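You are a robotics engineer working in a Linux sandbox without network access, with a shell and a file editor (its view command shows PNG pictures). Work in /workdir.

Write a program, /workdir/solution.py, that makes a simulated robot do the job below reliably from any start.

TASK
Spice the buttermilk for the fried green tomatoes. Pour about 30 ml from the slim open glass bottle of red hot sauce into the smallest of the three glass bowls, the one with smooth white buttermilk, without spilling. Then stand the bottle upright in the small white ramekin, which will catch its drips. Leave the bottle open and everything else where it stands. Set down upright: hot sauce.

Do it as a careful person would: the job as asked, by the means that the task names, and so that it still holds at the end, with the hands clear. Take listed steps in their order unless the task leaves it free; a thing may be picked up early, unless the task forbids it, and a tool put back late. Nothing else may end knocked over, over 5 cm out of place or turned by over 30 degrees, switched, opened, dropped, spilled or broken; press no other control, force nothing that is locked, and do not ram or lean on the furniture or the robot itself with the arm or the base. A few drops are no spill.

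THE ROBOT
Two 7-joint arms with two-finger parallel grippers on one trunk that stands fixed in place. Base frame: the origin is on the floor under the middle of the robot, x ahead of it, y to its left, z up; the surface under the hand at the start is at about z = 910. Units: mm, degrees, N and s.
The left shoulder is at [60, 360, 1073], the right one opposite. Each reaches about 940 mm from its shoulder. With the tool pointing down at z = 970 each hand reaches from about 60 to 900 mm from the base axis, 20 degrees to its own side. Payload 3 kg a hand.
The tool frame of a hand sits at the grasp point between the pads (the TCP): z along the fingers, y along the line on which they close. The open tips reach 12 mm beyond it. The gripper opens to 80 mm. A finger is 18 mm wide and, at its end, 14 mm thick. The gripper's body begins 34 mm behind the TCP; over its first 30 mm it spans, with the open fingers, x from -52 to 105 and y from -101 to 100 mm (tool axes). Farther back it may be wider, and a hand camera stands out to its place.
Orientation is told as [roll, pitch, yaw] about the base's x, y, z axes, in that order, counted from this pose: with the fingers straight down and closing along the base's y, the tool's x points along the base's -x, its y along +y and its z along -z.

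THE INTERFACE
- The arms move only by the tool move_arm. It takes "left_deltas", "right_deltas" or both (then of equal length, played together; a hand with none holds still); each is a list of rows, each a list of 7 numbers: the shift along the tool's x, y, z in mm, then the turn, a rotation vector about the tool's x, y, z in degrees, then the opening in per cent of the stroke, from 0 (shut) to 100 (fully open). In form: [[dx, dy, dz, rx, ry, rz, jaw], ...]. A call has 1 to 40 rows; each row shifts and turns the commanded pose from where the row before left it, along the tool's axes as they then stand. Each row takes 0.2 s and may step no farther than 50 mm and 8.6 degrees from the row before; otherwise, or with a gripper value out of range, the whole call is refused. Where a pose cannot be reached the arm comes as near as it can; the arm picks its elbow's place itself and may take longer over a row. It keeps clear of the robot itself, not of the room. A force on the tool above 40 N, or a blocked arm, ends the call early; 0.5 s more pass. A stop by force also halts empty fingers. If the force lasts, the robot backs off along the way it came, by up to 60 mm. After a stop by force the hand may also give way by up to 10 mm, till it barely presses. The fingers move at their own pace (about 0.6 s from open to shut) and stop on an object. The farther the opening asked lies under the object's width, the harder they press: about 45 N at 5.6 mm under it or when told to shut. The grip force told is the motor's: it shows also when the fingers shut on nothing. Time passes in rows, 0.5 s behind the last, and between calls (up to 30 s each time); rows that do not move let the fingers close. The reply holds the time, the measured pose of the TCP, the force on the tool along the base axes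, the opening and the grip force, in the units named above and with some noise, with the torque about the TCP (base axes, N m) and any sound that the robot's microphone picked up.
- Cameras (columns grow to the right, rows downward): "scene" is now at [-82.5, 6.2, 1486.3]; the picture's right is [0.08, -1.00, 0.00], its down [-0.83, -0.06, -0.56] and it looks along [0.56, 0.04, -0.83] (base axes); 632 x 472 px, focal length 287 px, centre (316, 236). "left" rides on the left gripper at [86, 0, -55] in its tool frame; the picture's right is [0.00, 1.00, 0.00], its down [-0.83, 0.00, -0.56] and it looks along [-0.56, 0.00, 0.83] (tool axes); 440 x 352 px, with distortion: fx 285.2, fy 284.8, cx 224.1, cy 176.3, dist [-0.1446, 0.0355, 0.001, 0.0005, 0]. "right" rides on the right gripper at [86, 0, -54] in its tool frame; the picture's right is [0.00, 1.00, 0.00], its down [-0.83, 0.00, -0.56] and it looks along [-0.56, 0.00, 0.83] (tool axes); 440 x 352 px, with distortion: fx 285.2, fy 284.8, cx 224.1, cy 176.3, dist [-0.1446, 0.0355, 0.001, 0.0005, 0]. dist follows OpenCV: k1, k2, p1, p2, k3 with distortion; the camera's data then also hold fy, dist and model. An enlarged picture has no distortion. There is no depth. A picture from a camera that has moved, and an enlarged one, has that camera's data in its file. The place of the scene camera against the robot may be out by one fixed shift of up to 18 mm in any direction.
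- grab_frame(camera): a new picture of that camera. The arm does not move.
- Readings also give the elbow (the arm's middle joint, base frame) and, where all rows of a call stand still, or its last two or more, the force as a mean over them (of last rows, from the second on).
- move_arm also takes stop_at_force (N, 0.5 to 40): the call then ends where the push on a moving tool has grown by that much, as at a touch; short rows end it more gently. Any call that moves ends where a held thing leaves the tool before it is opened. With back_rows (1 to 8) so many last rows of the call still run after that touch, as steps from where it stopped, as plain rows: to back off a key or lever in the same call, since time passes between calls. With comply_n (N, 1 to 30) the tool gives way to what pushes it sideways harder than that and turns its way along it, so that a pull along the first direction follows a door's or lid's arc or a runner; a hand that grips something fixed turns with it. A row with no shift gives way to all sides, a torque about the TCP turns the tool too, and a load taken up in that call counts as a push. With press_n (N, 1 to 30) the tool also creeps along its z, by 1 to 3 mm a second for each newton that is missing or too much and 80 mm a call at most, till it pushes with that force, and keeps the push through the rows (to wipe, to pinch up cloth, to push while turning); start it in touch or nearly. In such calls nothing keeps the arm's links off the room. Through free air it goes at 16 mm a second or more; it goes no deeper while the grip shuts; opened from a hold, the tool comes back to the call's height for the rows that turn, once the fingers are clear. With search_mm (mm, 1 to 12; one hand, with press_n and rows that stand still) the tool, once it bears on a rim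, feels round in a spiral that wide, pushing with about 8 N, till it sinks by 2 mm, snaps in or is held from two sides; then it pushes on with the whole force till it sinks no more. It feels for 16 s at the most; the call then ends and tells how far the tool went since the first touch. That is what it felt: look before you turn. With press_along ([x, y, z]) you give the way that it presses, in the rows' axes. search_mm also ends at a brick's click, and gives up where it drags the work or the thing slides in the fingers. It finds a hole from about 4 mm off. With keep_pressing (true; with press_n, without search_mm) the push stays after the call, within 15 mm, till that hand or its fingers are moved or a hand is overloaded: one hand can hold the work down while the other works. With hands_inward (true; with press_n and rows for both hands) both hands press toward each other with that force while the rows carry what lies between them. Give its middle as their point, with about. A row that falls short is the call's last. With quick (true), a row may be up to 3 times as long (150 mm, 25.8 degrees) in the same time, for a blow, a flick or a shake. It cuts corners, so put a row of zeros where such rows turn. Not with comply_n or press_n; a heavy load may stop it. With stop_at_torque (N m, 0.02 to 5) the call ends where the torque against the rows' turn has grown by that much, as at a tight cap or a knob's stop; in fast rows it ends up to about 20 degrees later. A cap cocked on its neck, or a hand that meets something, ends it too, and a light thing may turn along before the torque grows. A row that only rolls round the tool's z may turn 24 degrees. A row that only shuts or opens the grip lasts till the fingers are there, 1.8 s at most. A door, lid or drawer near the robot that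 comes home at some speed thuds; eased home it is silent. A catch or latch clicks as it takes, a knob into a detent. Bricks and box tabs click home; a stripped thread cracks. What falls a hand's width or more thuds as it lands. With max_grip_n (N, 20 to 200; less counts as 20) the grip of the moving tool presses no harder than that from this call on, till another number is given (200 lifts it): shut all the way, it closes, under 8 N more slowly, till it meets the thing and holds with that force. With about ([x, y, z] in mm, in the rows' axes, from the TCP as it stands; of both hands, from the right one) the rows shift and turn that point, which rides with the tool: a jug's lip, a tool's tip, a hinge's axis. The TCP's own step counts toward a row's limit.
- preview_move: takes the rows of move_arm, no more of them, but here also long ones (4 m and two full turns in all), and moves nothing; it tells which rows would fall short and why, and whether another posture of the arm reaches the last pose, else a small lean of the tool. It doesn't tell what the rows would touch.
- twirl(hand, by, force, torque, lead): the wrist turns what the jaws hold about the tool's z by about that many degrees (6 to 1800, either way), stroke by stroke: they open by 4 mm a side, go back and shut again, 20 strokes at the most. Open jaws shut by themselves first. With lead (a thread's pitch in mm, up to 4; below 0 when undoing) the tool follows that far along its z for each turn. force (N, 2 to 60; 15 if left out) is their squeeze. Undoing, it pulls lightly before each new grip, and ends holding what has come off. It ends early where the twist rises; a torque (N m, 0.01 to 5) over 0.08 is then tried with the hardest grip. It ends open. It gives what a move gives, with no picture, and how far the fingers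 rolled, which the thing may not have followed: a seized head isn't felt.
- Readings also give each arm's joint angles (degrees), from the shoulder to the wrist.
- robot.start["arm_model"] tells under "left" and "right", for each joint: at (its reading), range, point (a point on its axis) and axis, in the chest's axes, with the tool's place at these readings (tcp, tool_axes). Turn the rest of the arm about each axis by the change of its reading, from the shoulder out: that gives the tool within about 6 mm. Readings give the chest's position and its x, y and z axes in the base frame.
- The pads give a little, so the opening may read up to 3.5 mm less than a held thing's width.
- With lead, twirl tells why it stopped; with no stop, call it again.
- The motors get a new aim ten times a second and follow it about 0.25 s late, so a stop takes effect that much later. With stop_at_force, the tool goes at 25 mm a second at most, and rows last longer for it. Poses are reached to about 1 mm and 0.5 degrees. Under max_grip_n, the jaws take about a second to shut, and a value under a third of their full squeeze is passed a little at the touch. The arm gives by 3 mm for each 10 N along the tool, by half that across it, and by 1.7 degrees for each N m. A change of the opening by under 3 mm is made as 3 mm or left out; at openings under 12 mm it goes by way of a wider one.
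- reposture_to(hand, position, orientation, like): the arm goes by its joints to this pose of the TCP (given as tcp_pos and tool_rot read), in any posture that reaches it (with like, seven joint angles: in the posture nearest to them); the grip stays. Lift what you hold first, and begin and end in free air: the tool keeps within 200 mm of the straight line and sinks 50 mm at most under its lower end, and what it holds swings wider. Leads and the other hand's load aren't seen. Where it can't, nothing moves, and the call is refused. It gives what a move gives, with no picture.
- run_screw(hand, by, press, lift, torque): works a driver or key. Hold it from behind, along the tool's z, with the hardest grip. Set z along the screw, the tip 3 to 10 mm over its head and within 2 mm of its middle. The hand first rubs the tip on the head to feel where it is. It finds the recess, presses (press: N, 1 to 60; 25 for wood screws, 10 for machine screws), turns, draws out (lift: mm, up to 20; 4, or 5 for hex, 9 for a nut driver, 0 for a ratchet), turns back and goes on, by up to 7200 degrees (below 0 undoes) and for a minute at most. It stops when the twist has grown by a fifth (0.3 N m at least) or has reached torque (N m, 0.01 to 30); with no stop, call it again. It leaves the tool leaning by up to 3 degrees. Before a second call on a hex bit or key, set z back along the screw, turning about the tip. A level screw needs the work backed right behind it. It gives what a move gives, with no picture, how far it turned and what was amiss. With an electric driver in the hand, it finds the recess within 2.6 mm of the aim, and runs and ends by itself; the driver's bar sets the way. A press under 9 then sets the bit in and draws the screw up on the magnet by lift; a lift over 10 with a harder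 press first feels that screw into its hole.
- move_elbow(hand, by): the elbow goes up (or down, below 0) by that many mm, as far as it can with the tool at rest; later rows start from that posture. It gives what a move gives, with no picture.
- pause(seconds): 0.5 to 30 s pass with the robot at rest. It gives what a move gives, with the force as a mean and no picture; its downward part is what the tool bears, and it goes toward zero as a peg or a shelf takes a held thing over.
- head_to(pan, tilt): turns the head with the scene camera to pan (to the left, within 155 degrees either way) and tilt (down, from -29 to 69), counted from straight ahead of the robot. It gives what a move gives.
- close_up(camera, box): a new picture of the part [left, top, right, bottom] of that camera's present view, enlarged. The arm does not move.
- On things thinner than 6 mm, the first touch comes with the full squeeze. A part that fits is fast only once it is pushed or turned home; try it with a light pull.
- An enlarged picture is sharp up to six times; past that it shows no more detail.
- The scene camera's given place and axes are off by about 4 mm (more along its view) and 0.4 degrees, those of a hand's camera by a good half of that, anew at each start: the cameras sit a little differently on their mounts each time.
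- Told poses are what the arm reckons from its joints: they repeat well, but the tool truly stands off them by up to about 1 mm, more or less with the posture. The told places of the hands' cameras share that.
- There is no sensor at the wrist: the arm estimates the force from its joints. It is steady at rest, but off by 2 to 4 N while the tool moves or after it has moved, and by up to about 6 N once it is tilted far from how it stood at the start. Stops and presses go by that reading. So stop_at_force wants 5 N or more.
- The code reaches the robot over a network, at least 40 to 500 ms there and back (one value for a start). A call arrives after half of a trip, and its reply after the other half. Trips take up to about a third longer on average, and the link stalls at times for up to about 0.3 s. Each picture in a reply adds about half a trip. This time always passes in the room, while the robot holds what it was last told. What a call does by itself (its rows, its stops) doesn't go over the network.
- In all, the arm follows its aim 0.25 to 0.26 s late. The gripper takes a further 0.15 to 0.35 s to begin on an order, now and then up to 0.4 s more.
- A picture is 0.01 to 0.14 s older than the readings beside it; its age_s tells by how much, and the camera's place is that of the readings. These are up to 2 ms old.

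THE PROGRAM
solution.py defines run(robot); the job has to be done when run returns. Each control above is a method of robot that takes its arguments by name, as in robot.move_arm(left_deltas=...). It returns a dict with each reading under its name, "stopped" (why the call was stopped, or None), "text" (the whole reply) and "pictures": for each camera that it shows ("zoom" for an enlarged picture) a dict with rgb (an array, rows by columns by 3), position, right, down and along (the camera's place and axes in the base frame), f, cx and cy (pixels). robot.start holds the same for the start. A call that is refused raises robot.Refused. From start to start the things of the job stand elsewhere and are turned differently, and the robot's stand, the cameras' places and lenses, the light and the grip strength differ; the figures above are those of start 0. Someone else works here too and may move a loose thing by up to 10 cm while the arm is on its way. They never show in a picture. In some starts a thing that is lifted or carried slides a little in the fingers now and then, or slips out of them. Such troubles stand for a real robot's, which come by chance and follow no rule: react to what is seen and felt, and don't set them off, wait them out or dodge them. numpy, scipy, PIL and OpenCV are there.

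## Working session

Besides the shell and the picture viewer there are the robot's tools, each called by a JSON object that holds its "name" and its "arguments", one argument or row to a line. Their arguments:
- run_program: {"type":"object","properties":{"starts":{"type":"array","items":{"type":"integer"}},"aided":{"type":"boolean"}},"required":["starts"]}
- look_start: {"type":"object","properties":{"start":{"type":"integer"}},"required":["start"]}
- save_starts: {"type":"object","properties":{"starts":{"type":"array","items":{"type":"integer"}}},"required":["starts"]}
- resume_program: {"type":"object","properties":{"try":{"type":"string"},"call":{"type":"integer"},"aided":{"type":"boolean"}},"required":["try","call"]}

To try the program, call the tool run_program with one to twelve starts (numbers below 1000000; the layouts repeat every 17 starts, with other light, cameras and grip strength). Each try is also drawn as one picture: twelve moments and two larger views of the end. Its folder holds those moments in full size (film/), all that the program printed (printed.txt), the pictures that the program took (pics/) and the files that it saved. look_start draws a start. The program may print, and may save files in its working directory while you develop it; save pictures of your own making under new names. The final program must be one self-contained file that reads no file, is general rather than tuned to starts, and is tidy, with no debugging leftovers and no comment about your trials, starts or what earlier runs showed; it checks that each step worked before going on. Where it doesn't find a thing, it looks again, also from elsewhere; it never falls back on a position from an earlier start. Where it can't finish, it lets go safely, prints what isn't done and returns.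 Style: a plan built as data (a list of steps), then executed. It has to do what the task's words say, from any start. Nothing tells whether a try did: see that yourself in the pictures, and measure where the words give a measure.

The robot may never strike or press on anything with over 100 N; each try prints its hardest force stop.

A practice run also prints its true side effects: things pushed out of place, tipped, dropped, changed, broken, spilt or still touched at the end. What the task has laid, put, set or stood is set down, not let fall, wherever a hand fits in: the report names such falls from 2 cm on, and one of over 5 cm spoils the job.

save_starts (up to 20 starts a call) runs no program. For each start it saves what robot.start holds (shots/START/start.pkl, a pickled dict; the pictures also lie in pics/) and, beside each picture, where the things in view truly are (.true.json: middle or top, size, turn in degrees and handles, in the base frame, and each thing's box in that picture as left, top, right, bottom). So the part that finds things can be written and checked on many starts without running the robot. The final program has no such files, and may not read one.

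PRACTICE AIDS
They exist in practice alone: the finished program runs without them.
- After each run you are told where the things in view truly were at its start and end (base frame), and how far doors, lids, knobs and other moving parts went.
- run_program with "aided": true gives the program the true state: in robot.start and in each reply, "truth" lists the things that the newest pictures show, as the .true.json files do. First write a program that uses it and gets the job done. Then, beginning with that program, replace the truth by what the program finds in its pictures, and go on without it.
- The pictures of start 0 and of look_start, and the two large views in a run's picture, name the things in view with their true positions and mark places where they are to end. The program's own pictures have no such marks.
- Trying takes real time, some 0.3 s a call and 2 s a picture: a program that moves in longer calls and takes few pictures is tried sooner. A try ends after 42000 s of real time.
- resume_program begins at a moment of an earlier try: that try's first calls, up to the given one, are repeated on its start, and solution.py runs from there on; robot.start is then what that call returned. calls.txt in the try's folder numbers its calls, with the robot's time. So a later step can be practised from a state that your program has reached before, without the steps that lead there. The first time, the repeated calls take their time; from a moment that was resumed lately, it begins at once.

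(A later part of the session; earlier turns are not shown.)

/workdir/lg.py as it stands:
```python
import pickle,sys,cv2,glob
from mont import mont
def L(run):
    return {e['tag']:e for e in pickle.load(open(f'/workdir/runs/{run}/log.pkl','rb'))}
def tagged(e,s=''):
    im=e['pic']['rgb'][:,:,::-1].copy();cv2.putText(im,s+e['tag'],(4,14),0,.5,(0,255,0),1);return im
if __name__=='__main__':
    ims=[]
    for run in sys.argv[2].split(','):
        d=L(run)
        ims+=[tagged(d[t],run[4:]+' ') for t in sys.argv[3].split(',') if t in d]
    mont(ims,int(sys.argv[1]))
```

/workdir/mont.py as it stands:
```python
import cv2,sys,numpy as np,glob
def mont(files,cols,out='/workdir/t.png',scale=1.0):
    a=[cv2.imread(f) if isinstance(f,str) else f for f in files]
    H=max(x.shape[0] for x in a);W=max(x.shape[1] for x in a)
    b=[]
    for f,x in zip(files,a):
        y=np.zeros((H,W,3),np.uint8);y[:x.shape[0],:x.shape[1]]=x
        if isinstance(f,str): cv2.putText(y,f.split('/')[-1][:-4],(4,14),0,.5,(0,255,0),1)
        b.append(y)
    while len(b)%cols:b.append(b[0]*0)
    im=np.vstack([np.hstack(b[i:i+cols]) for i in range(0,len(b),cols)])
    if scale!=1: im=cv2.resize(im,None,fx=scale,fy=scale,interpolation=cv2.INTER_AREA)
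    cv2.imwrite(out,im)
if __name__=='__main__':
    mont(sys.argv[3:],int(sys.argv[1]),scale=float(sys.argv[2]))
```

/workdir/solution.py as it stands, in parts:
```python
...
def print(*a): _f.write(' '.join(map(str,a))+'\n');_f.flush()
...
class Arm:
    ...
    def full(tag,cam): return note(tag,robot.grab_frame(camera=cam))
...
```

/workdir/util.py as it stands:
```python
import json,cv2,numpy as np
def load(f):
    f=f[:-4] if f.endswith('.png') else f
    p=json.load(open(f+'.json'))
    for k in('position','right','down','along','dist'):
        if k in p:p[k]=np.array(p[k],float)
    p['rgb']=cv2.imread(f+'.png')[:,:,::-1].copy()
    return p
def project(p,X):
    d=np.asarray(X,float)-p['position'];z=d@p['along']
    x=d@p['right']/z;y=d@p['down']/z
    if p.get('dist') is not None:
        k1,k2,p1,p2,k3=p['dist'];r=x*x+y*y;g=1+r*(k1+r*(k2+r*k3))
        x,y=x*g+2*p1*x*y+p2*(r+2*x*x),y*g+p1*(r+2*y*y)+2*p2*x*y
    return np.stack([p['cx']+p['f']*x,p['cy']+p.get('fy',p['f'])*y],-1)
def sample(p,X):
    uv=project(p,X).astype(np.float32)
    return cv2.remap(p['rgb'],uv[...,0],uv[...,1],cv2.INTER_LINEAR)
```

View /workdir/a.png

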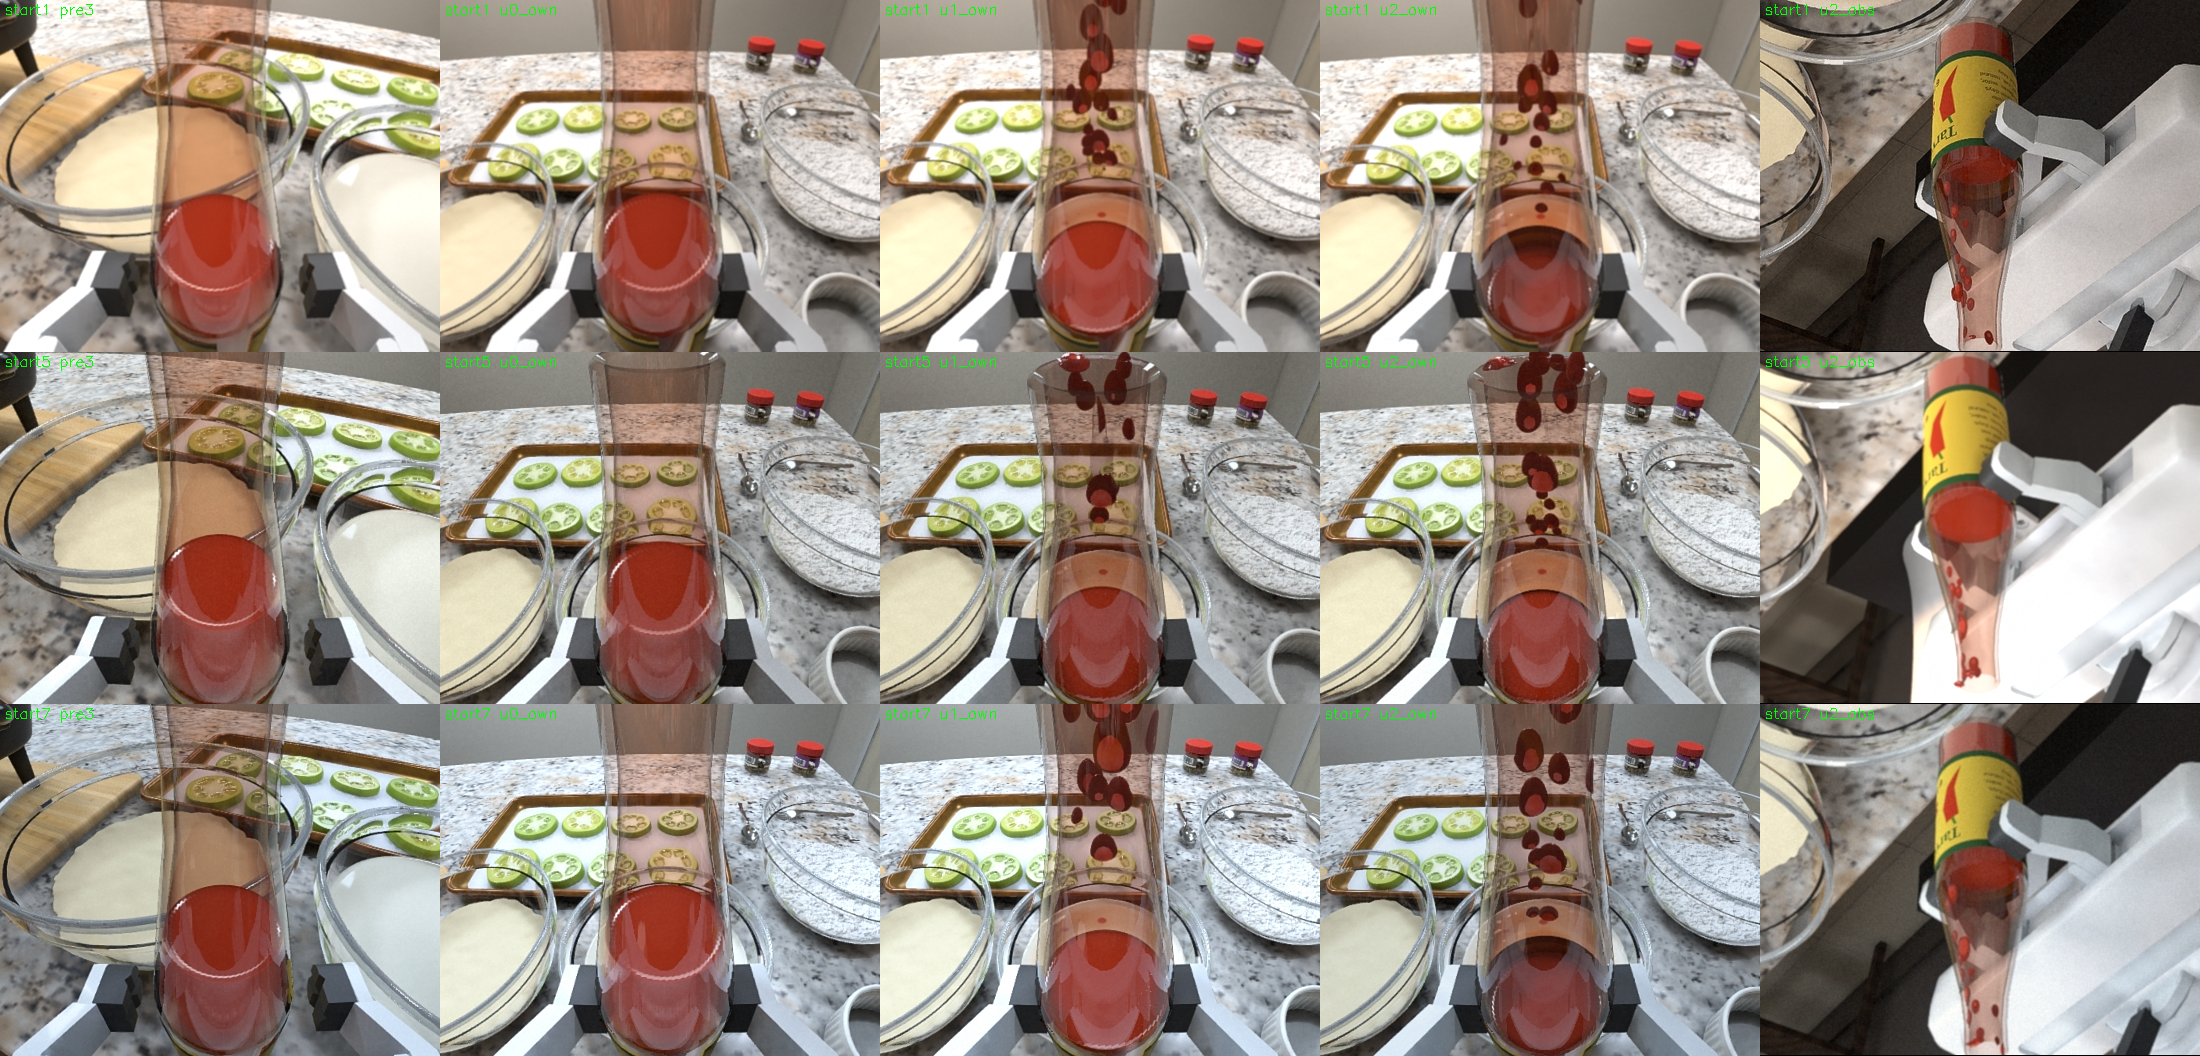

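```bash
cd /workdir && for s in 9 37; do echo == $s; sed -n 10,26p runs/008_start$s/log.txt | cut -c1-260; done; ls runs/008_start9
```

```text
== 9
12.9 left [289.9, 109.5, 981.5] [-0.2, 79.7, -160.2] q [71.3, -9.5, 10.9, 161.9, -73.7, 84.9, -27.3] F [-4.9, 1.7, -0.2] [-0.35, -0.3, -0.36] w 61.0 0.0 []
pre2 [('hot sa', [332.0, 125.0, 995.0], 0), ('butter', [428.0, 21.0, 949.0], 0), ('sauce ', [331.0, -155.0, 933.0], 0)]
14.6 left [332.5, 125.0, 982.3] [0.6, 80.2, -159.3] q [66.3, -10.3, 6.8, 163.1, -82.2, 81.6, -27.4] F [-4.7, 2.4, 0.1] [-0.24, -0.39, -0.47] w 61.0 0.1 []
16.2 left [332.4, 124.7, 982.4] [0.5, 80.2, -159.4] q [66.3, -10.3, 6.9, 163.1, -82.1, 81.6, -27.4] F [-4.4, 2.0, -0.3] [-0.25, -0.41, -0.44] w 38.9 41.0 []
STOP stopped in row 13 (left hand): the held thing left the tool; the commanded pose is now the measured one
19.3 left [332.6, 125.3, 1057.2] [-0.7, 79.7, -160.7] q [68.9, -25.0, 4.5, 163.9, -79.6, 82.8, -41.7] F [-4.8, 2.0, -1.3] [0.13, -0.43, -0.44] w 28.9 0.1 []
lift [('hot sa', [330.0, 124.0, 996.0], 1), ('butter', [428.0, 21.0, 949.0], 0), ('sauce ', [331.0, -155.0, 933.0], 0)]
SLIP t: 19.3
left_tcp_pos: [332.6, 125.3, 1057.2]
left_tool_rot: [-0.7, 79.7, -160.7]
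left_force: [-4.8, 2.0, -1.3]
left_torque: [0.13, -0.43, -0.44]
left_gripper_width: 28.9
left_grasp_force: 0.1
left_joint angles: [68.9, -25.0, 4.5, 163.9, -79.6, 82.8, -41.7]
left_elbow: [32.9, 413.0, 1394.0]
right_tcp_pos: [467.0, -156.5, 1305.7]
== 37
11.9 left [290.3, 109.5, 981.8] [-0.3, 80.0, -160.1] q [71.1, -9.3, 11.1, 161.8, -73.7, 85.1, -27.2] F [2.8, -0.5, -1.6] [0.22, -0.04, 0.36] w 60.9 0.1 []
pre2 [('hot sa', [332.0, 125.0, 995.0], 0), ('butter', [428.0, 21.0, 949.0], 0), ('sauce ', [327.0, -144.0, 933.0], 0)]
13.5 left [331.8, 124.5, 981.8] [-0.3, 79.9, -160.6] q [66.2, -10.5, 7.0, 163.2, -82.4, 81.2, -27.6] F [2.8, -0.3, -1.1] [0.35, -0.08, 0.14] w 60.9 0.1 []
15.1 left [331.6, 124.6, 981.8] [0.1, 80.0, -160.2] q [66.2, -10.5, 7.0, 163.3, -82.3, 81.2, -27.5] F [2.9, 0.3, -1.2] [0.35, -0.12, 0.1] w 38.9 35.8 []
STOP stopped in row 14 (left hand): the held thing left the tool; the commanded pose is now the measured one
18.2 left [332.4, 125.1, 1063.8] [0.2, 79.8, -159.6] q [69.2, -25.9, 4.3, 163.7, -79.5, 83.2, -42.5] F [3.7, -0.3, -1.6] [0.42, -0.05, 0.02] w 29.0 0.2 []
lift [('hot sa', [332.0, 124.0, 996.0], 0), ('butter', [428.0, 21.0, 949.0], 0), ('sauce ', [327.0, -144.0, 933.0], 0)]
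SLIP t: 18.2
left_tcp_pos: [332.4, 125.1, 1063.8]
left_tool_rot: [0.2, 79.8, -159.6]
left_force: [3.7, -0.3, -1.6]
left_torque: [0.42, -0.05, 0.02]
left_gripper_width: 29.0
left_grasp_force: 0.2
left_joint angles: [69.2, -25.9, 4.3, 163.7, -79.5, 83.2, -42.5]
left_elbow: [31.0, 418.0, 1393.1]
right_tcp_pos: [467.0, -155.9, 1305.9]
calls.txt
film
film.png
log.pkl
log.txt
pics
printed.txt
solution.py
```

```bash
cd /workdir && cat > data.py <<'E'
import glob,pickle,numpy as np
from lg import L
RUNS=sorted([r.split('/')[-1] for r in glob.glob('/workdir/runs/00[678]*')],key=lambda s:(s[:3],int(s.split('start')[1])))
_c={}
def get(run):
    if run not in _c:
        try:_c[run]=L(run)
        except Exception as e:_c[run]={}
    return _c[run]
def tr(e,name):
    for t in e['truth'] or []:
        if t['name']==name: return t
def each(*tags,runs=None):
    for r in runs or RUNS:
        d=get(r)
        for t in tags:
            if t in d: yield r[2:].replace('start',''),t,d[t]
E
python3 - <<'E'
from data import *
from util import *
np.set_printoptions(precision=0,suppress=True,linewidth=200)
for tag in ('scene','obs0','pre1'):
  print(tag)
  for r,t,e in each(tag):
    b=tr(e,'hot sauce bottle')
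    if not b: continue
    p=e['pic'];B=np.array([*b['centre'][:2],910.])
    d=p['position']-B;az=np.arctan2(d[1],d[0]);ph=az+np.radians(np.linspace(-65,65,14))
    def col(hs,q=50,key=None):
        X=np.array([[B+[20.5*np.cos(a),20.5*np.sin(a),h] for a in ph] for h in hs])
        c=sample(p,X).reshape(-1,3).astype(float)
        k=np.argsort(key(c));return c[k[int(len(k)*q/100)]]
    print(r,'Y',col([45,55,65,75],75,lambda c:(c[:,1]-c[:,2])/(c[:,0]+1)),'G',col([85.5],70,lambda c:c[:,1]-c[:,0]),'Rlow',col([12,18],50,lambda c:c[:,0]-c[:,1]),'Rup',col([94],50,lambda c:c[:,0]-c[:,1]),end=' ')
    m=tr(e,'buttermilk bowl');c=tr(e,'crumb bowl')
    for o in (m,c):
        if o:
            X=np.array([[[o['centre'][0]+a,o['centre'][1]+b_,950] for a in range(-30,31,10)] for b_ in range(-30,31,10)])
            print(np.median(sample(p,X).reshape(-1,3),0),end=' ')
    print()
E
```

```text
scene
6_2 Y [114.  87.  54.] G [122.  98.  34.] Rlow [123. 119. 114.] Rup [109.  80.  27.] [242. 241. 226.] [237. 227. 191.] 
6_4 Y [116.  92.  61.] G [115.  91.  60.] Rlow [126. 119. 110.] Rup [123.  89.  28.] [244. 243. 228.] [237. 225. 189.] 
7_1 Y [134.  95.  48.] G [138. 106.  44.] Rlow [143. 133. 128.] Rup [149. 112.  46.] [254. 254. 254.] [254. 246. 215.] 
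7_3 Y [140. 101.  64.] G [129.  91.  54.] Rlow [138. 122. 113.] Rup [136.  88.  27.] [255. 250. 233.] [255. 251. 217.] 
7_5 Y [79. 43. 20.] G [102.  82.  65.] Rlow [130. 120. 113.] Rup [134.  97.  45.] [239. 236. 228.] [231. 218. 183.] 
7_6 Y [114.  69.  34.] G [99. 77. 52.] Rlow [151. 141. 131.] Rup [134.  93.  31.] [254. 254. 236.] [254. 241. 199.] 
7_7 Y [121.  95.  46.] G [68. 40.  7.] Rlow [86. 52. 50.] Rup [90. 43. 35.] [247. 251. 245.] [239. 234. 205.] 
7_8 Y [126.  95.  57.] G [152. 150. 136.] Rlow [106.  97.  95.] Rup [103.  55.  37.] [250. 255. 255.] [244. 247. 223.] 
8_9 Y [131.  95.  47.] G [126. 105.  51.] Rlow [89. 69. 65.] Rup [72. 27. 11.] [244. 251. 250.] [241. 240. 215.] 
8_10 Y [87. 53. 32.] G [93. 79. 64.] Rlow [96. 89. 82.] Rup [111.  76.  19.] [228. 226. 208.] [235. 223. 186.] 
8_11 Y [78. 60. 35.] G [94. 73. 52.] Rlow [117. 109. 103.] Rup [112.  78.  31.] [242. 238. 224.] [236. 222. 186.] 
8_12 Y [127. 103.  71.] G [86. 68. 44.] Rlow [109. 103.  95.] Rup [117.  84.  25.] [234. 230. 212.] [227. 215. 176.] 
8_13 Y [119.  85.  42.] G [90. 68. 28.] Rlow [82. 48. 45.] Rup [94. 44. 36.] [234. 244. 240.] [225. 225. 197.] 
8_14 Y [67. 40. 18.] G [115.  86.  42.] Rlow [130. 124. 119.] Rup [112.  79.  38.] [245. 247. 238.] [239. 231. 197.] 
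8_15 Y [106.  60.  45.] G [73. 53. 38.] Rlow [162. 146. 131.] Rup [84. 58. 32.] [253. 243. 221.] [254. 236. 192.] 
8_16 Y [120.  89.  53.] G [119.  92.  60.] Rlow [104.  95.  82.] Rup [114.  76.  19.] [246. 243. 223.] [241. 226. 184.] 
8_20 Y [103.  79.  47.] G [112.  75.  41.] Rlow [104.  83.  76.] Rup [103.  67.  26.] [251. 247. 236.] [245. 231. 196.] 
8_37 Y [105.  71.  41.] G [70. 53. 35.] Rlow [136. 125. 114.] Rup [137. 100.  48.] [232. 232. 216.] [233. 223. 185.] 
obs0
6_2 Y [177. 155.  57.] G [118. 112.  49.] Rlow [150. 140.  83.] Rup [106.  51.  40.] [227. 230. 220.] [219. 212. 182.] 
6_4 Y [192. 158.  53.] G [135. 118.  45.] Rlow [166. 139.  81.] Rup [140.  60.  43.] [238. 226. 203.] [228. 207. 164.] 
7_1 Y [134. 110.  36.] G [87. 75. 23.] Rlow [110.  87.  45.] Rup [96. 39. 26.] [195. 188. 173.] [192. 176. 144.] 
7_3 Y [102.  82.  27.] G [62. 26.  9.] Rlow [136. 123.  78.] Rup [101.  36.  23.] [199. 194. 181.] [198. 184. 156.] 
7_5 Y [213. 178.  66.] G [99. 59. 27.] Rlow [176. 161. 126.] Rup [151.  58.  42.] [255. 255. 254.] [255. 242. 202.] 
7_6 Y [196. 160.  55.] G [76. 47. 13.] Rlow [142. 126.  93.] Rup [135.  53.  36.] [236. 224. 202.] [239. 217. 175.] 
7_7 Y [164. 143.  55.] G [89. 73. 34.] Rlow [160. 145.  96.] Rup [127.  61.  46.] [250. 252. 243.] [247. 239. 207.] 
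7_8 Y [152. 130.  48.] G [51. 42. 28.] Rlow [127. 114.  78.] Rup [117.  54.  43.] [212. 210. 200.] [210. 198. 170.] 
8_9 Y [179. 147.  51.] G [139. 121.  52.] Rlow [152. 129.  69.] Rup [101.  49.  32.] [214. 206. 188.] [220. 201. 166.] 
8_10 Y [153. 129.  45.] G [136.  99.  71.] Rlow [90. 76. 65.] Rup [109.  40.  26.] [221. 218. 202.] [216. 204. 168.] 
8_11 Y [150. 125.  43.] G [72. 47. 15.] Rlow [159. 144.  97.] Rup [114.  42.  27.] [226. 220. 199.] [223. 207. 169.] 
8_12 Y [200. 156.  52.] G [86. 69. 21.] Rlow [143. 121.  81.] Rup [151.  48.  27.] [250. 227. 199.] [252. 220. 173.] 
8_13 Y [162. 151.  61.] G [63. 36. 19.] Rlow [95. 91. 94.] Rup [98. 36. 27.] [201. 216. 219.] [199. 203. 186.] 
8_14 Y [185. 155.  54.] G [72. 47. 19.] Rlow [143. 122.  80.] Rup [109.  36.  21.] [217. 210. 191.] [213. 197. 160.] 
8_15 Y [207. 178.  62.] G [79. 57. 14.] Rlow [139. 124.  80.] Rup [166.  68.  48.] [253. 254. 236.] [251. 243. 197.] 
8_16 Y [186. 157.  53.] G [100.  87.  31.] Rlow [115.  96.  68.] Rup [117.  53.  38.] [209. 206. 188.] [207. 195. 158.] 
8_20 Y [136. 113.  40.] G [169. 151.  76.] Rlow [90. 69. 62.] Rup [104.  66.  38.] [226. 222. 209.] [213. 201. 168.] 
8_37 Y [99. 75. 21.] G [65. 18.  5.] Rlow [95. 76. 66.] Rup [146.  78.  57.] [207. 193. 168.] [200. 177. 138.] 
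pre1
6_2 Y [128.  95.  31.] G [70. 62. 25.] Rlow [105.  73.  69.] Rup [96. 45. 41.] [228. 231. 223.] [207. 197. 168.] 
6_4 Y [74. 53. 13.] G [156. 149. 123.] Rlow [48. 28. 23.] Rup [175. 150. 140.] [164. 166. 156.] [152. 144. 119.] 
7_1 Y [124.  96.  36.] G [198. 193. 191.] Rlow [96. 54. 47.] Rup [101.  36.  26.] [252. 245. 229.] [198. 176. 156.] 
7_3 Y [100.  77.  28.] G [92. 74. 27.] Rlow [79. 52. 47.] Rup [73. 24. 15.] [199. 202. 194.] [184. 175. 152.] 
7_5 Y [120. 102.  42.] G [56. 37. 25.] Rlow [91. 56. 51.] Rup [84. 33. 25.] [227. 230. 223.] [197. 189. 160.] 
7_6 Y [121.  89.  29.] G [54. 51. 18.] Rlow [110.  74.  68.] Rup [94. 37. 31.] [227. 226. 210.] [209. 194. 162.] 
7_7 Y [118. 103.  45.] G [29. 38. 23.] Rlow [84. 55. 54.] Rup [99. 48. 40.] [213. 224. 227.] [171. 173. 160.] 
7_8 Y [120.  99.  37.] G [117. 103.  46.] Rlow [86. 58. 53.] Rup [90. 40. 29.] [228. 231. 223.] [197. 193. 163.] 
8_9 Y [124.  89.  29.] G [184. 182. 175.] Rlow [90. 54. 48.] Rup [117.  56.  42.] [228. 227. 216.] [198. 188. 159.] 
8_10 Y [116.  83.  24.] G [79. 66. 24.] Rlow [79. 42. 35.] Rup [86. 30. 19.] [206. 201. 183.] [192. 176. 144.] 
8_11 Y [112.  87.  31.] G [44. 29. 12.] Rlow [84. 46. 38.] Rup [85. 26. 15.] [217. 210. 190.] [185. 167. 136.] 
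8_12 Y [116.  88.  32.] G [30. 36. 14.] Rlow [104.  64.  56.] Rup [237. 166. 147.] [242. 224. 199.] [216. 189. 151.] 
8_13 Y [104.  78.  24.] G [20. 32. 15.] Rlow [70. 38. 35.] Rup [86. 41. 33.] [185. 188. 183.] [157. 155. 138.] 
8_14 Y [103.  75.  23.] G [99. 75. 29.] Rlow [77. 44. 38.] Rup [79. 33. 26.] [202. 195. 179.] [176. 160. 128.] 
8_15 Y [119.  93.  35.] G [115.  80.  21.] Rlow [82. 48. 41.] Rup [62. 11.  1.] [215. 204. 181.] [203. 181. 146.] 
8_16 Y [110.  76.  29.] G [227. 196. 147.] Rlow [97. 53. 41.] Rup [100.  36.  24.] [239. 219. 190.] [221. 191. 146.] 
8_20 Y [90. 67. 20.] G [161. 160. 148.] Rlow [88. 56. 51.] Rup [83. 32. 24.] [203. 203. 187.] [179. 171. 143.] 
8_37 Y [133.  93.  26.] G [39. 41. 20.] Rlow [92. 53. 43.] Rup [102.  39.  28.] [254. 248. 220.] [227. 205. 162.] 
```

```bash
cd /workdir && cat > v1.py <<'E'
import cv2,numpy as np
def ramp(x,lo,hi): return np.clip((x-lo)/(hi-lo),0,1)
def classes(rgb):
    c=np.log(cv2.GaussianBlur(rgb.astype(np.float32),(0,0),.7)+6)
    rg,gb=c[...,0]-c[...,1],c[...,1]-c[...,2]
    yellow=ramp(gb,.4,.8)*ramp(rg,-.08,.05)*ramp(rg,.62,.42)
    red=ramp(rg,.3,.7)*ramp(rg-gb,-.15,.2)
    green=ramp(rg,.1,-.2)*ramp(gb,.1,.3)*ramp(c[...,1],4.9,4.5)
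    return np.dstack([red,green,yellow])
E
python3 - <<'E'
from data import *
from v1 import *
from mont import mont
ims=[]
for tag,runs in (('scene',['008_start14','007_start5']),('sceneL',['008_start14','007_start5']),('obs0',['008_start37','007_start5']),('pre1',['008_start13','008_start16']),('u1_obs',['007_start1','007_start5','008_start13','008_start37'])):
  for r,t,e in each(tag,runs=runs):
    im=e['pic']['rgb'];c=classes(im)
    v=np.dstack([np.clip(c[...,0]+c[...,2],0,1),np.clip(c[...,1]+c[...,2],0,1),c[...,1]*.5])
    if im.shape[1]>440:
        im=im[60:412,60:500];v=v[60:412,60:500]
    ims+=[im[...,::-1],(v[...,::-1]*255).astype(np.uint8)]
mont(ims,4,scale=.9)
E
```

```text
(no output)
```

View /workdir/t.png

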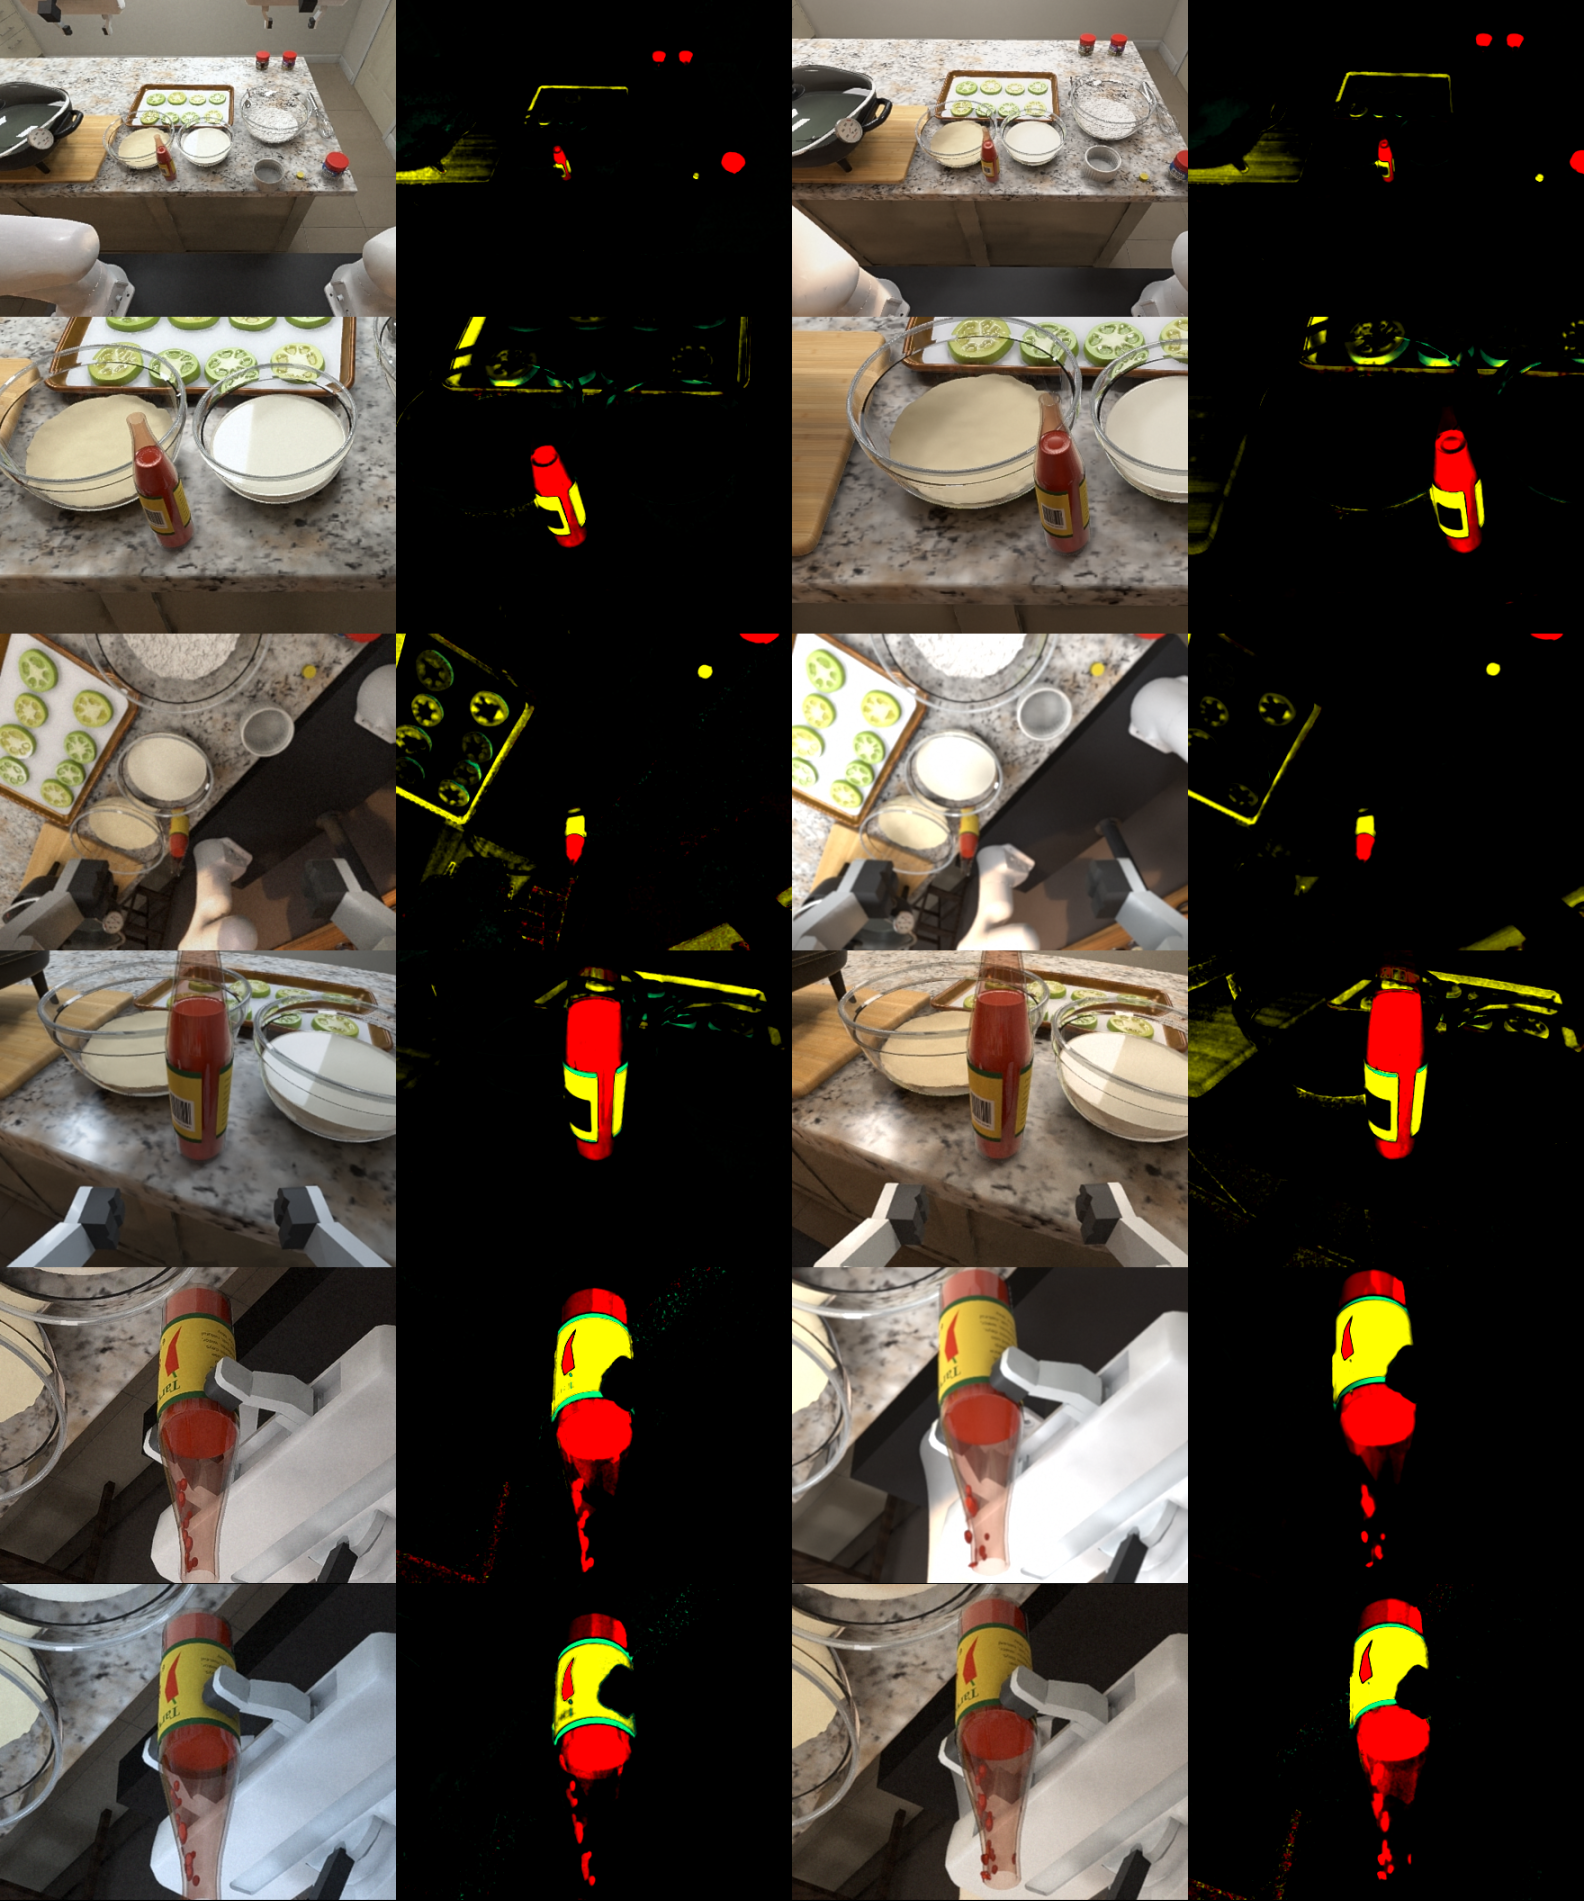

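```bash
cd /workdir && cat > vis.py <<'E'
import itertools
import cv2
import numpy as np
from scipy.spatial.transform import Rotation

COUNTER = 910.0
UP = np.array([0.0, 0.0, 1.0])
BOTTLE_RADIUS, BOTTLE_LENGTH = 20.5, 171.0
LABEL_YELLOW, LABEL_PAPER = (32.0, 83.0), (27.0, 88.0)
BORE_HEIGHTS = [3, 96, 100, 147, 161, 171]
BORE_RADII = [18.6, 18.6, 18.2, 7.7, 6.3, 6.3]


def unit(v):
    return v / np.linalg.norm(v, axis=-1, keepdims=True)


def ramp(x, low, high):
    return np.clip((x - low) / (high - low), 0, 1)


def grid(*axes):
    return np.array(list(itertools.product(*axes)), float)


def climb(score, start, steps, rounds):
    best, steps = np.array(start, float), np.array(steps, float)
    offsets = grid(*[(0, -1, 1, -2, 2)] * len(best))
    for k in range(rounds):
        for _ in range(4):
            tries = best + offsets * steps / 2 ** k
            values = score(tries, 1 / 2 ** k)
            i = int(np.argmax(values))
            best = tries[i]
            if np.abs(offsets[i]).max() < 2:
                break
    return best, float(values[i])


class View:
    def __init__(self, picture):
        self.picture = picture
        self.position = np.array(picture['position'], float)
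        self.axes = np.array([picture['right'], picture['down'], picture['along']], float)
        self.rgb = cv2.GaussianBlur(picture['rgb'].astype(np.float32), (0, 0), 0.7)
        r, g, b = cv2.split(self.rgb)
        rg, gb = np.log((r + 6) / (g + 6)), np.log((g + 6) / (b + 6))
        self.is_yellow = ramp(gb, 0.4, 0.8) * ramp(rg, -0.08, 0.05) * ramp(rg, 0.62, 0.42)
        self.is_red = ramp(rg, 0.3, 0.7) * ramp(rg - gb, -0.15, 0.2)
        self.yellow = np.maximum(g - 1.3 * b, 0)
        self.red = np.maximum(r - 1.35 * g, 0)
        self.grey = (r + g + b) / 3

    def project(self, points):
        p = self.picture
        x, y, z = np.moveaxis((points - self.position) @ self.axes.T, -1, 0)
        x, y = x / np.maximum(z, 1), y / np.maximum(z, 1)
        if p.get('dist') is not None:
            k1, k2, p1, p2, k3 = p['dist']
            s = np.minimum(x * x + y * y, 2)
            gain = 1 + s * (k1 + s * (k2 + s * k3))
            x, y = (x * gain + 2 * p1 * x * y + p2 * (s + 2 * x * x),
                    y * gain + p1 * (s + 2 * y * y) + 2 * p2 * x * y)
        return p['cx'] + p['f'] * x, p['cy'] + p.get('fy', p['f']) * y

    def sample(self, image, points):
        u, v = (a.astype(np.float32).reshape(-1, points.shape[-2]) for a in self.project(points))
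        out = cv2.remap(image, u, v, cv2.INTER_LINEAR)
        return out.reshape(points.shape[:-1] + image.shape[2:])


def on_bottle(view, base, axis, heights, angles, radius=BOTTLE_RADIUS):
    base, axis = np.broadcast_arrays(np.atleast_2d(base), axis)
    across = unit(np.cross(axis, view.position - base))
    front = np.cross(across, axis)
    h, a = grid(heights, np.radians(angles)).T
    r = np.repeat(np.broadcast_to(radius, len(heights)), len(angles))
    local = np.stack([r * np.cos(a), r * np.sin(a), h], -1)
    return base[:, None] + local @ np.stack([front, across, axis], 1)


def bottle_likeness(view, base, axis):
    def mean(image, *where):
        return view.sample(image, on_bottle(view, base, axis, *where)).mean(-1)
    label = mean(view.is_yellow, (37, 47, 57, 67, 77), (-60, -35, -12, 12, 35, 60))
    sauce = mean(view.is_red, (10, 18, 93, 97), (-35, 0, 35))
    beside = mean(view.is_yellow + view.is_red, (15, 40, 57, 75, 95), (-90, 90), 29)
    return np.sqrt(label * sauce) * (1 - beside)


def bottle_edges(view, base, axis, reach):
    def mean(image, *where):
        return view.sample(image, on_bottle(view, base, axis, *where)).mean(-1)
    def step(image, inner, outer, angles):
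        return mean(image, inner, angles) - mean(image, outer, angles)
    def flank(image, heights, radius):
        return (mean(image, heights, (-85, 85), radius - reach)
                - mean(image, heights, (-85, 85), radius + reach))
    arc = np.linspace(-70, 70, 15)
    low, high = LABEL_YELLOW
    score = step(view.yellow, (low + reach, high - reach), (low - reach, high + reach), arc)
    score += flank(view.yellow, np.linspace(low + 3, high - 3, 12), BOTTLE_RADIUS)
    low, high = LABEL_PAPER
    score += 0.5 * step(view.red, (low - reach, high + reach), (low + reach, high - reach), arc)
    score += 0.3 * flank(view.red, (8, 13, 18, 23, 91, 94), BORE_RADII[0])
    return score


def standing_bottle(view, near, span, floor=COUNTER):
    def bases(xy):
        return np.c_[xy, np.full(len(xy), floor)]
    places = near + grid(*[np.arange(-s, s + 1, 5) for s in span])
    best = places[np.argmax(bottle_likeness(view, bases(places), UP))]
    best, _ = climb(lambda xy, s: bottle_edges(view, bases(xy), UP, max(5 * s, 1.5)), best, (2, 2), 4)
    return best, float(bottle_likeness(view, bases([best]), UP)[0])
E
python3 - <<'E'
from data import *
from vis import *
import time
np.set_printoptions(precision=1,suppress=True,linewidth=200)
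for r in RUNS:
  print(r[2:].replace('start',''),end=' ')
  for _,t,e in each('scene','sceneL','obs0','obs0_bottle','pre1','pre2',runs=[r]):
    b=tr(e,'hot sauce bottle')
    if not b: continue
    v=View(e['pic']);t0=time.time()
    xy,s=standing_bottle(v,np.array([430,0.]),(250,450))
    print(t,xy-b['centre'][:2],round(s,2),end=' | ')
  print(round(time.time()-t0,2))
E
```

```text
6_2 scene [10.5 12. ] 0.38 | sceneL [11.2 11.2] 0.58 | obs0 [2.2 6. ] 0.64 | pre1 [ 1.8 -1. ] 0.56 | pre2 [ 1. -1.] 0.44 | 0.06
6_4 scene [14.   5.5] 0.2 | sceneL [16.5  3.5] 0.5 | obs0 [-2.8  2.8] 0.69 | pre1 [ 4.2 -1.5] 0.45 | pre2 [ 5.2 -1.5] 0.37 | 0.06
7_1 scene [10.2  2.5] 0.4 | sceneL [11.8  1. ] 0.62 | obs0 [-1.   4.5] 0.66 | obs0_bottle [-1.2  3.5] 0.76 | pre1 [0.  4.2] 0.63 | pre2 [0. 4.] 0.51 | 0.06
7_3 scene [14.5  9. ] 0.39 | sceneL [14.5  7.2] 0.53 | obs0 [ 1.5 -0.2] 0.66 | obs0_bottle [ 0.5 -2. ] 0.73 | pre1 [3.2 0.8] 0.56 | pre2 [3.  0.2] 0.42 | 0.06
7_5 scene [17.8  6.5] 0.37 | sceneL [17.8  5.5] 0.63 | obs0 [4.  0.2] 0.64 | obs0_bottle [ 3.5 -0.8] 0.7 | pre1 [-3.  -1.5] 0.6 | pre2 [-3.5 -1.5] 0.42 | 0.06
7_6 scene [17.2 10.5] 0.41 | sceneL [18.2 10. ] 0.55 | obs0 [5.  0.5] 0.66 | obs0_bottle [ 4.5 -0.2] 0.73 | pre1 [ 1.  -0.2] 0.6 | pre2 [-0.2 -0.8] 0.46 | 0.06
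7_7 scene [-3.   2.5] 0.36 | sceneL [-1.5  1. ] 0.56 | obs0 [-1.   4.5] 0.62 | obs0_bottle [-1.5  2.8] 0.69 | pre1 [-1.8  1.2] 0.53 | pre2 [-2.2  1. ] 0.42 | 0.06
7_8 scene [-0.5 16. ] 0.23 | sceneL [ 1.8 14.2] 0.59 | obs0 [1.  5.5] 0.64 | obs0_bottle [1.2 3.5] 0.72 | pre1 [2.8 1.5] 0.57 | pre2 [1.5 1. ] 0.45 | 0.06
8_9 scene [ 0.2 10.8] 0.33 | sceneL [0.8 9.5] 0.5 | obs0 [-0.8  7. ] 0.65 | pre1 [-2.2  3. ] 0.58 | pre2 [-1.8  2.5] 0.43 | 0.06
8_10 scene [15.2 -3.2] 0.39 | sceneL [16.5 -4. ] 0.66 | obs0 [ 1.8 -0.5] 0.64 | pre1 [2.5 1.2] 0.65 | pre2 [0. 0.] 0.55 | 0.06
8_11 scene [17.2  6.2] 0.41 | sceneL [17.5  5.5] 0.54 | obs0 [3. 1.] 0.65 | pre1 [-2.8 -2. ] 0.62 | pre2 [-2.2 -2.2] 0.47 | 0.06
8_12 scene [17.5 15.8] 0.42 | sceneL [18.2 15.2] 0.65 | obs0 [4.8 4.2] 0.68 | pre1 [ 0.  -0.8] 0.6 | pre2 [ 0.  -1.2] 0.32 | 0.06
8_13 scene [-3.  -2.8] 0.38 | sceneL [-2. -4.] 0.56 | obs0 [1.5 1.2] 0.6 | pre1 [-0.5  0.5] 0.58 | pre2 [-2.2 -0.8] 0.44 | 0.06
8_14 scene [10.5  8. ] 0.33 | sceneL [12.  7.] 0.66 | obs0 [1.  0.2] 0.66 | pre1 [ 3.5 -0.2] 0.63 | pre2 [ 2.2 -0.8] 0.51 | 0.06
8_15 scene [26.  10.8] 0.39 | sceneL [26.  10.5] 0.56 | obs0 [2.8 1.2] 0.66 | pre1 [4.8 1.2] 0.66 | pre2 [3.2 0.2] 0.38 | 0.06
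8_16 scene [11. 11.] 0.42 | sceneL [12.8 11. ] 0.64 | obs0 [1.  5.2] 0.66 | pre1 [ 2.5 -3.5] 0.6 | pre2 [ 1.8 -4. ] 0.46 | 0.06
8_20 scene [4.5 4. ] 0.35 | sceneL [5.2 2.5] 0.52 | obs0 [-5.   7.5] 0.66 | pre1 [1.8 3.2] 0.59 | pre2 [-0.8  1.8] 0.44 | 0.06
8_37 scene [17.5  0. ] 0.39 | sceneL [18.2 -1. ] 0.55 | obs0 [ 1.  -3.8] 0.67 | pre1 [-0.8 -2.2] 0.64 | pre2 [-1.  -2.8] 0.48 | 0.06
```

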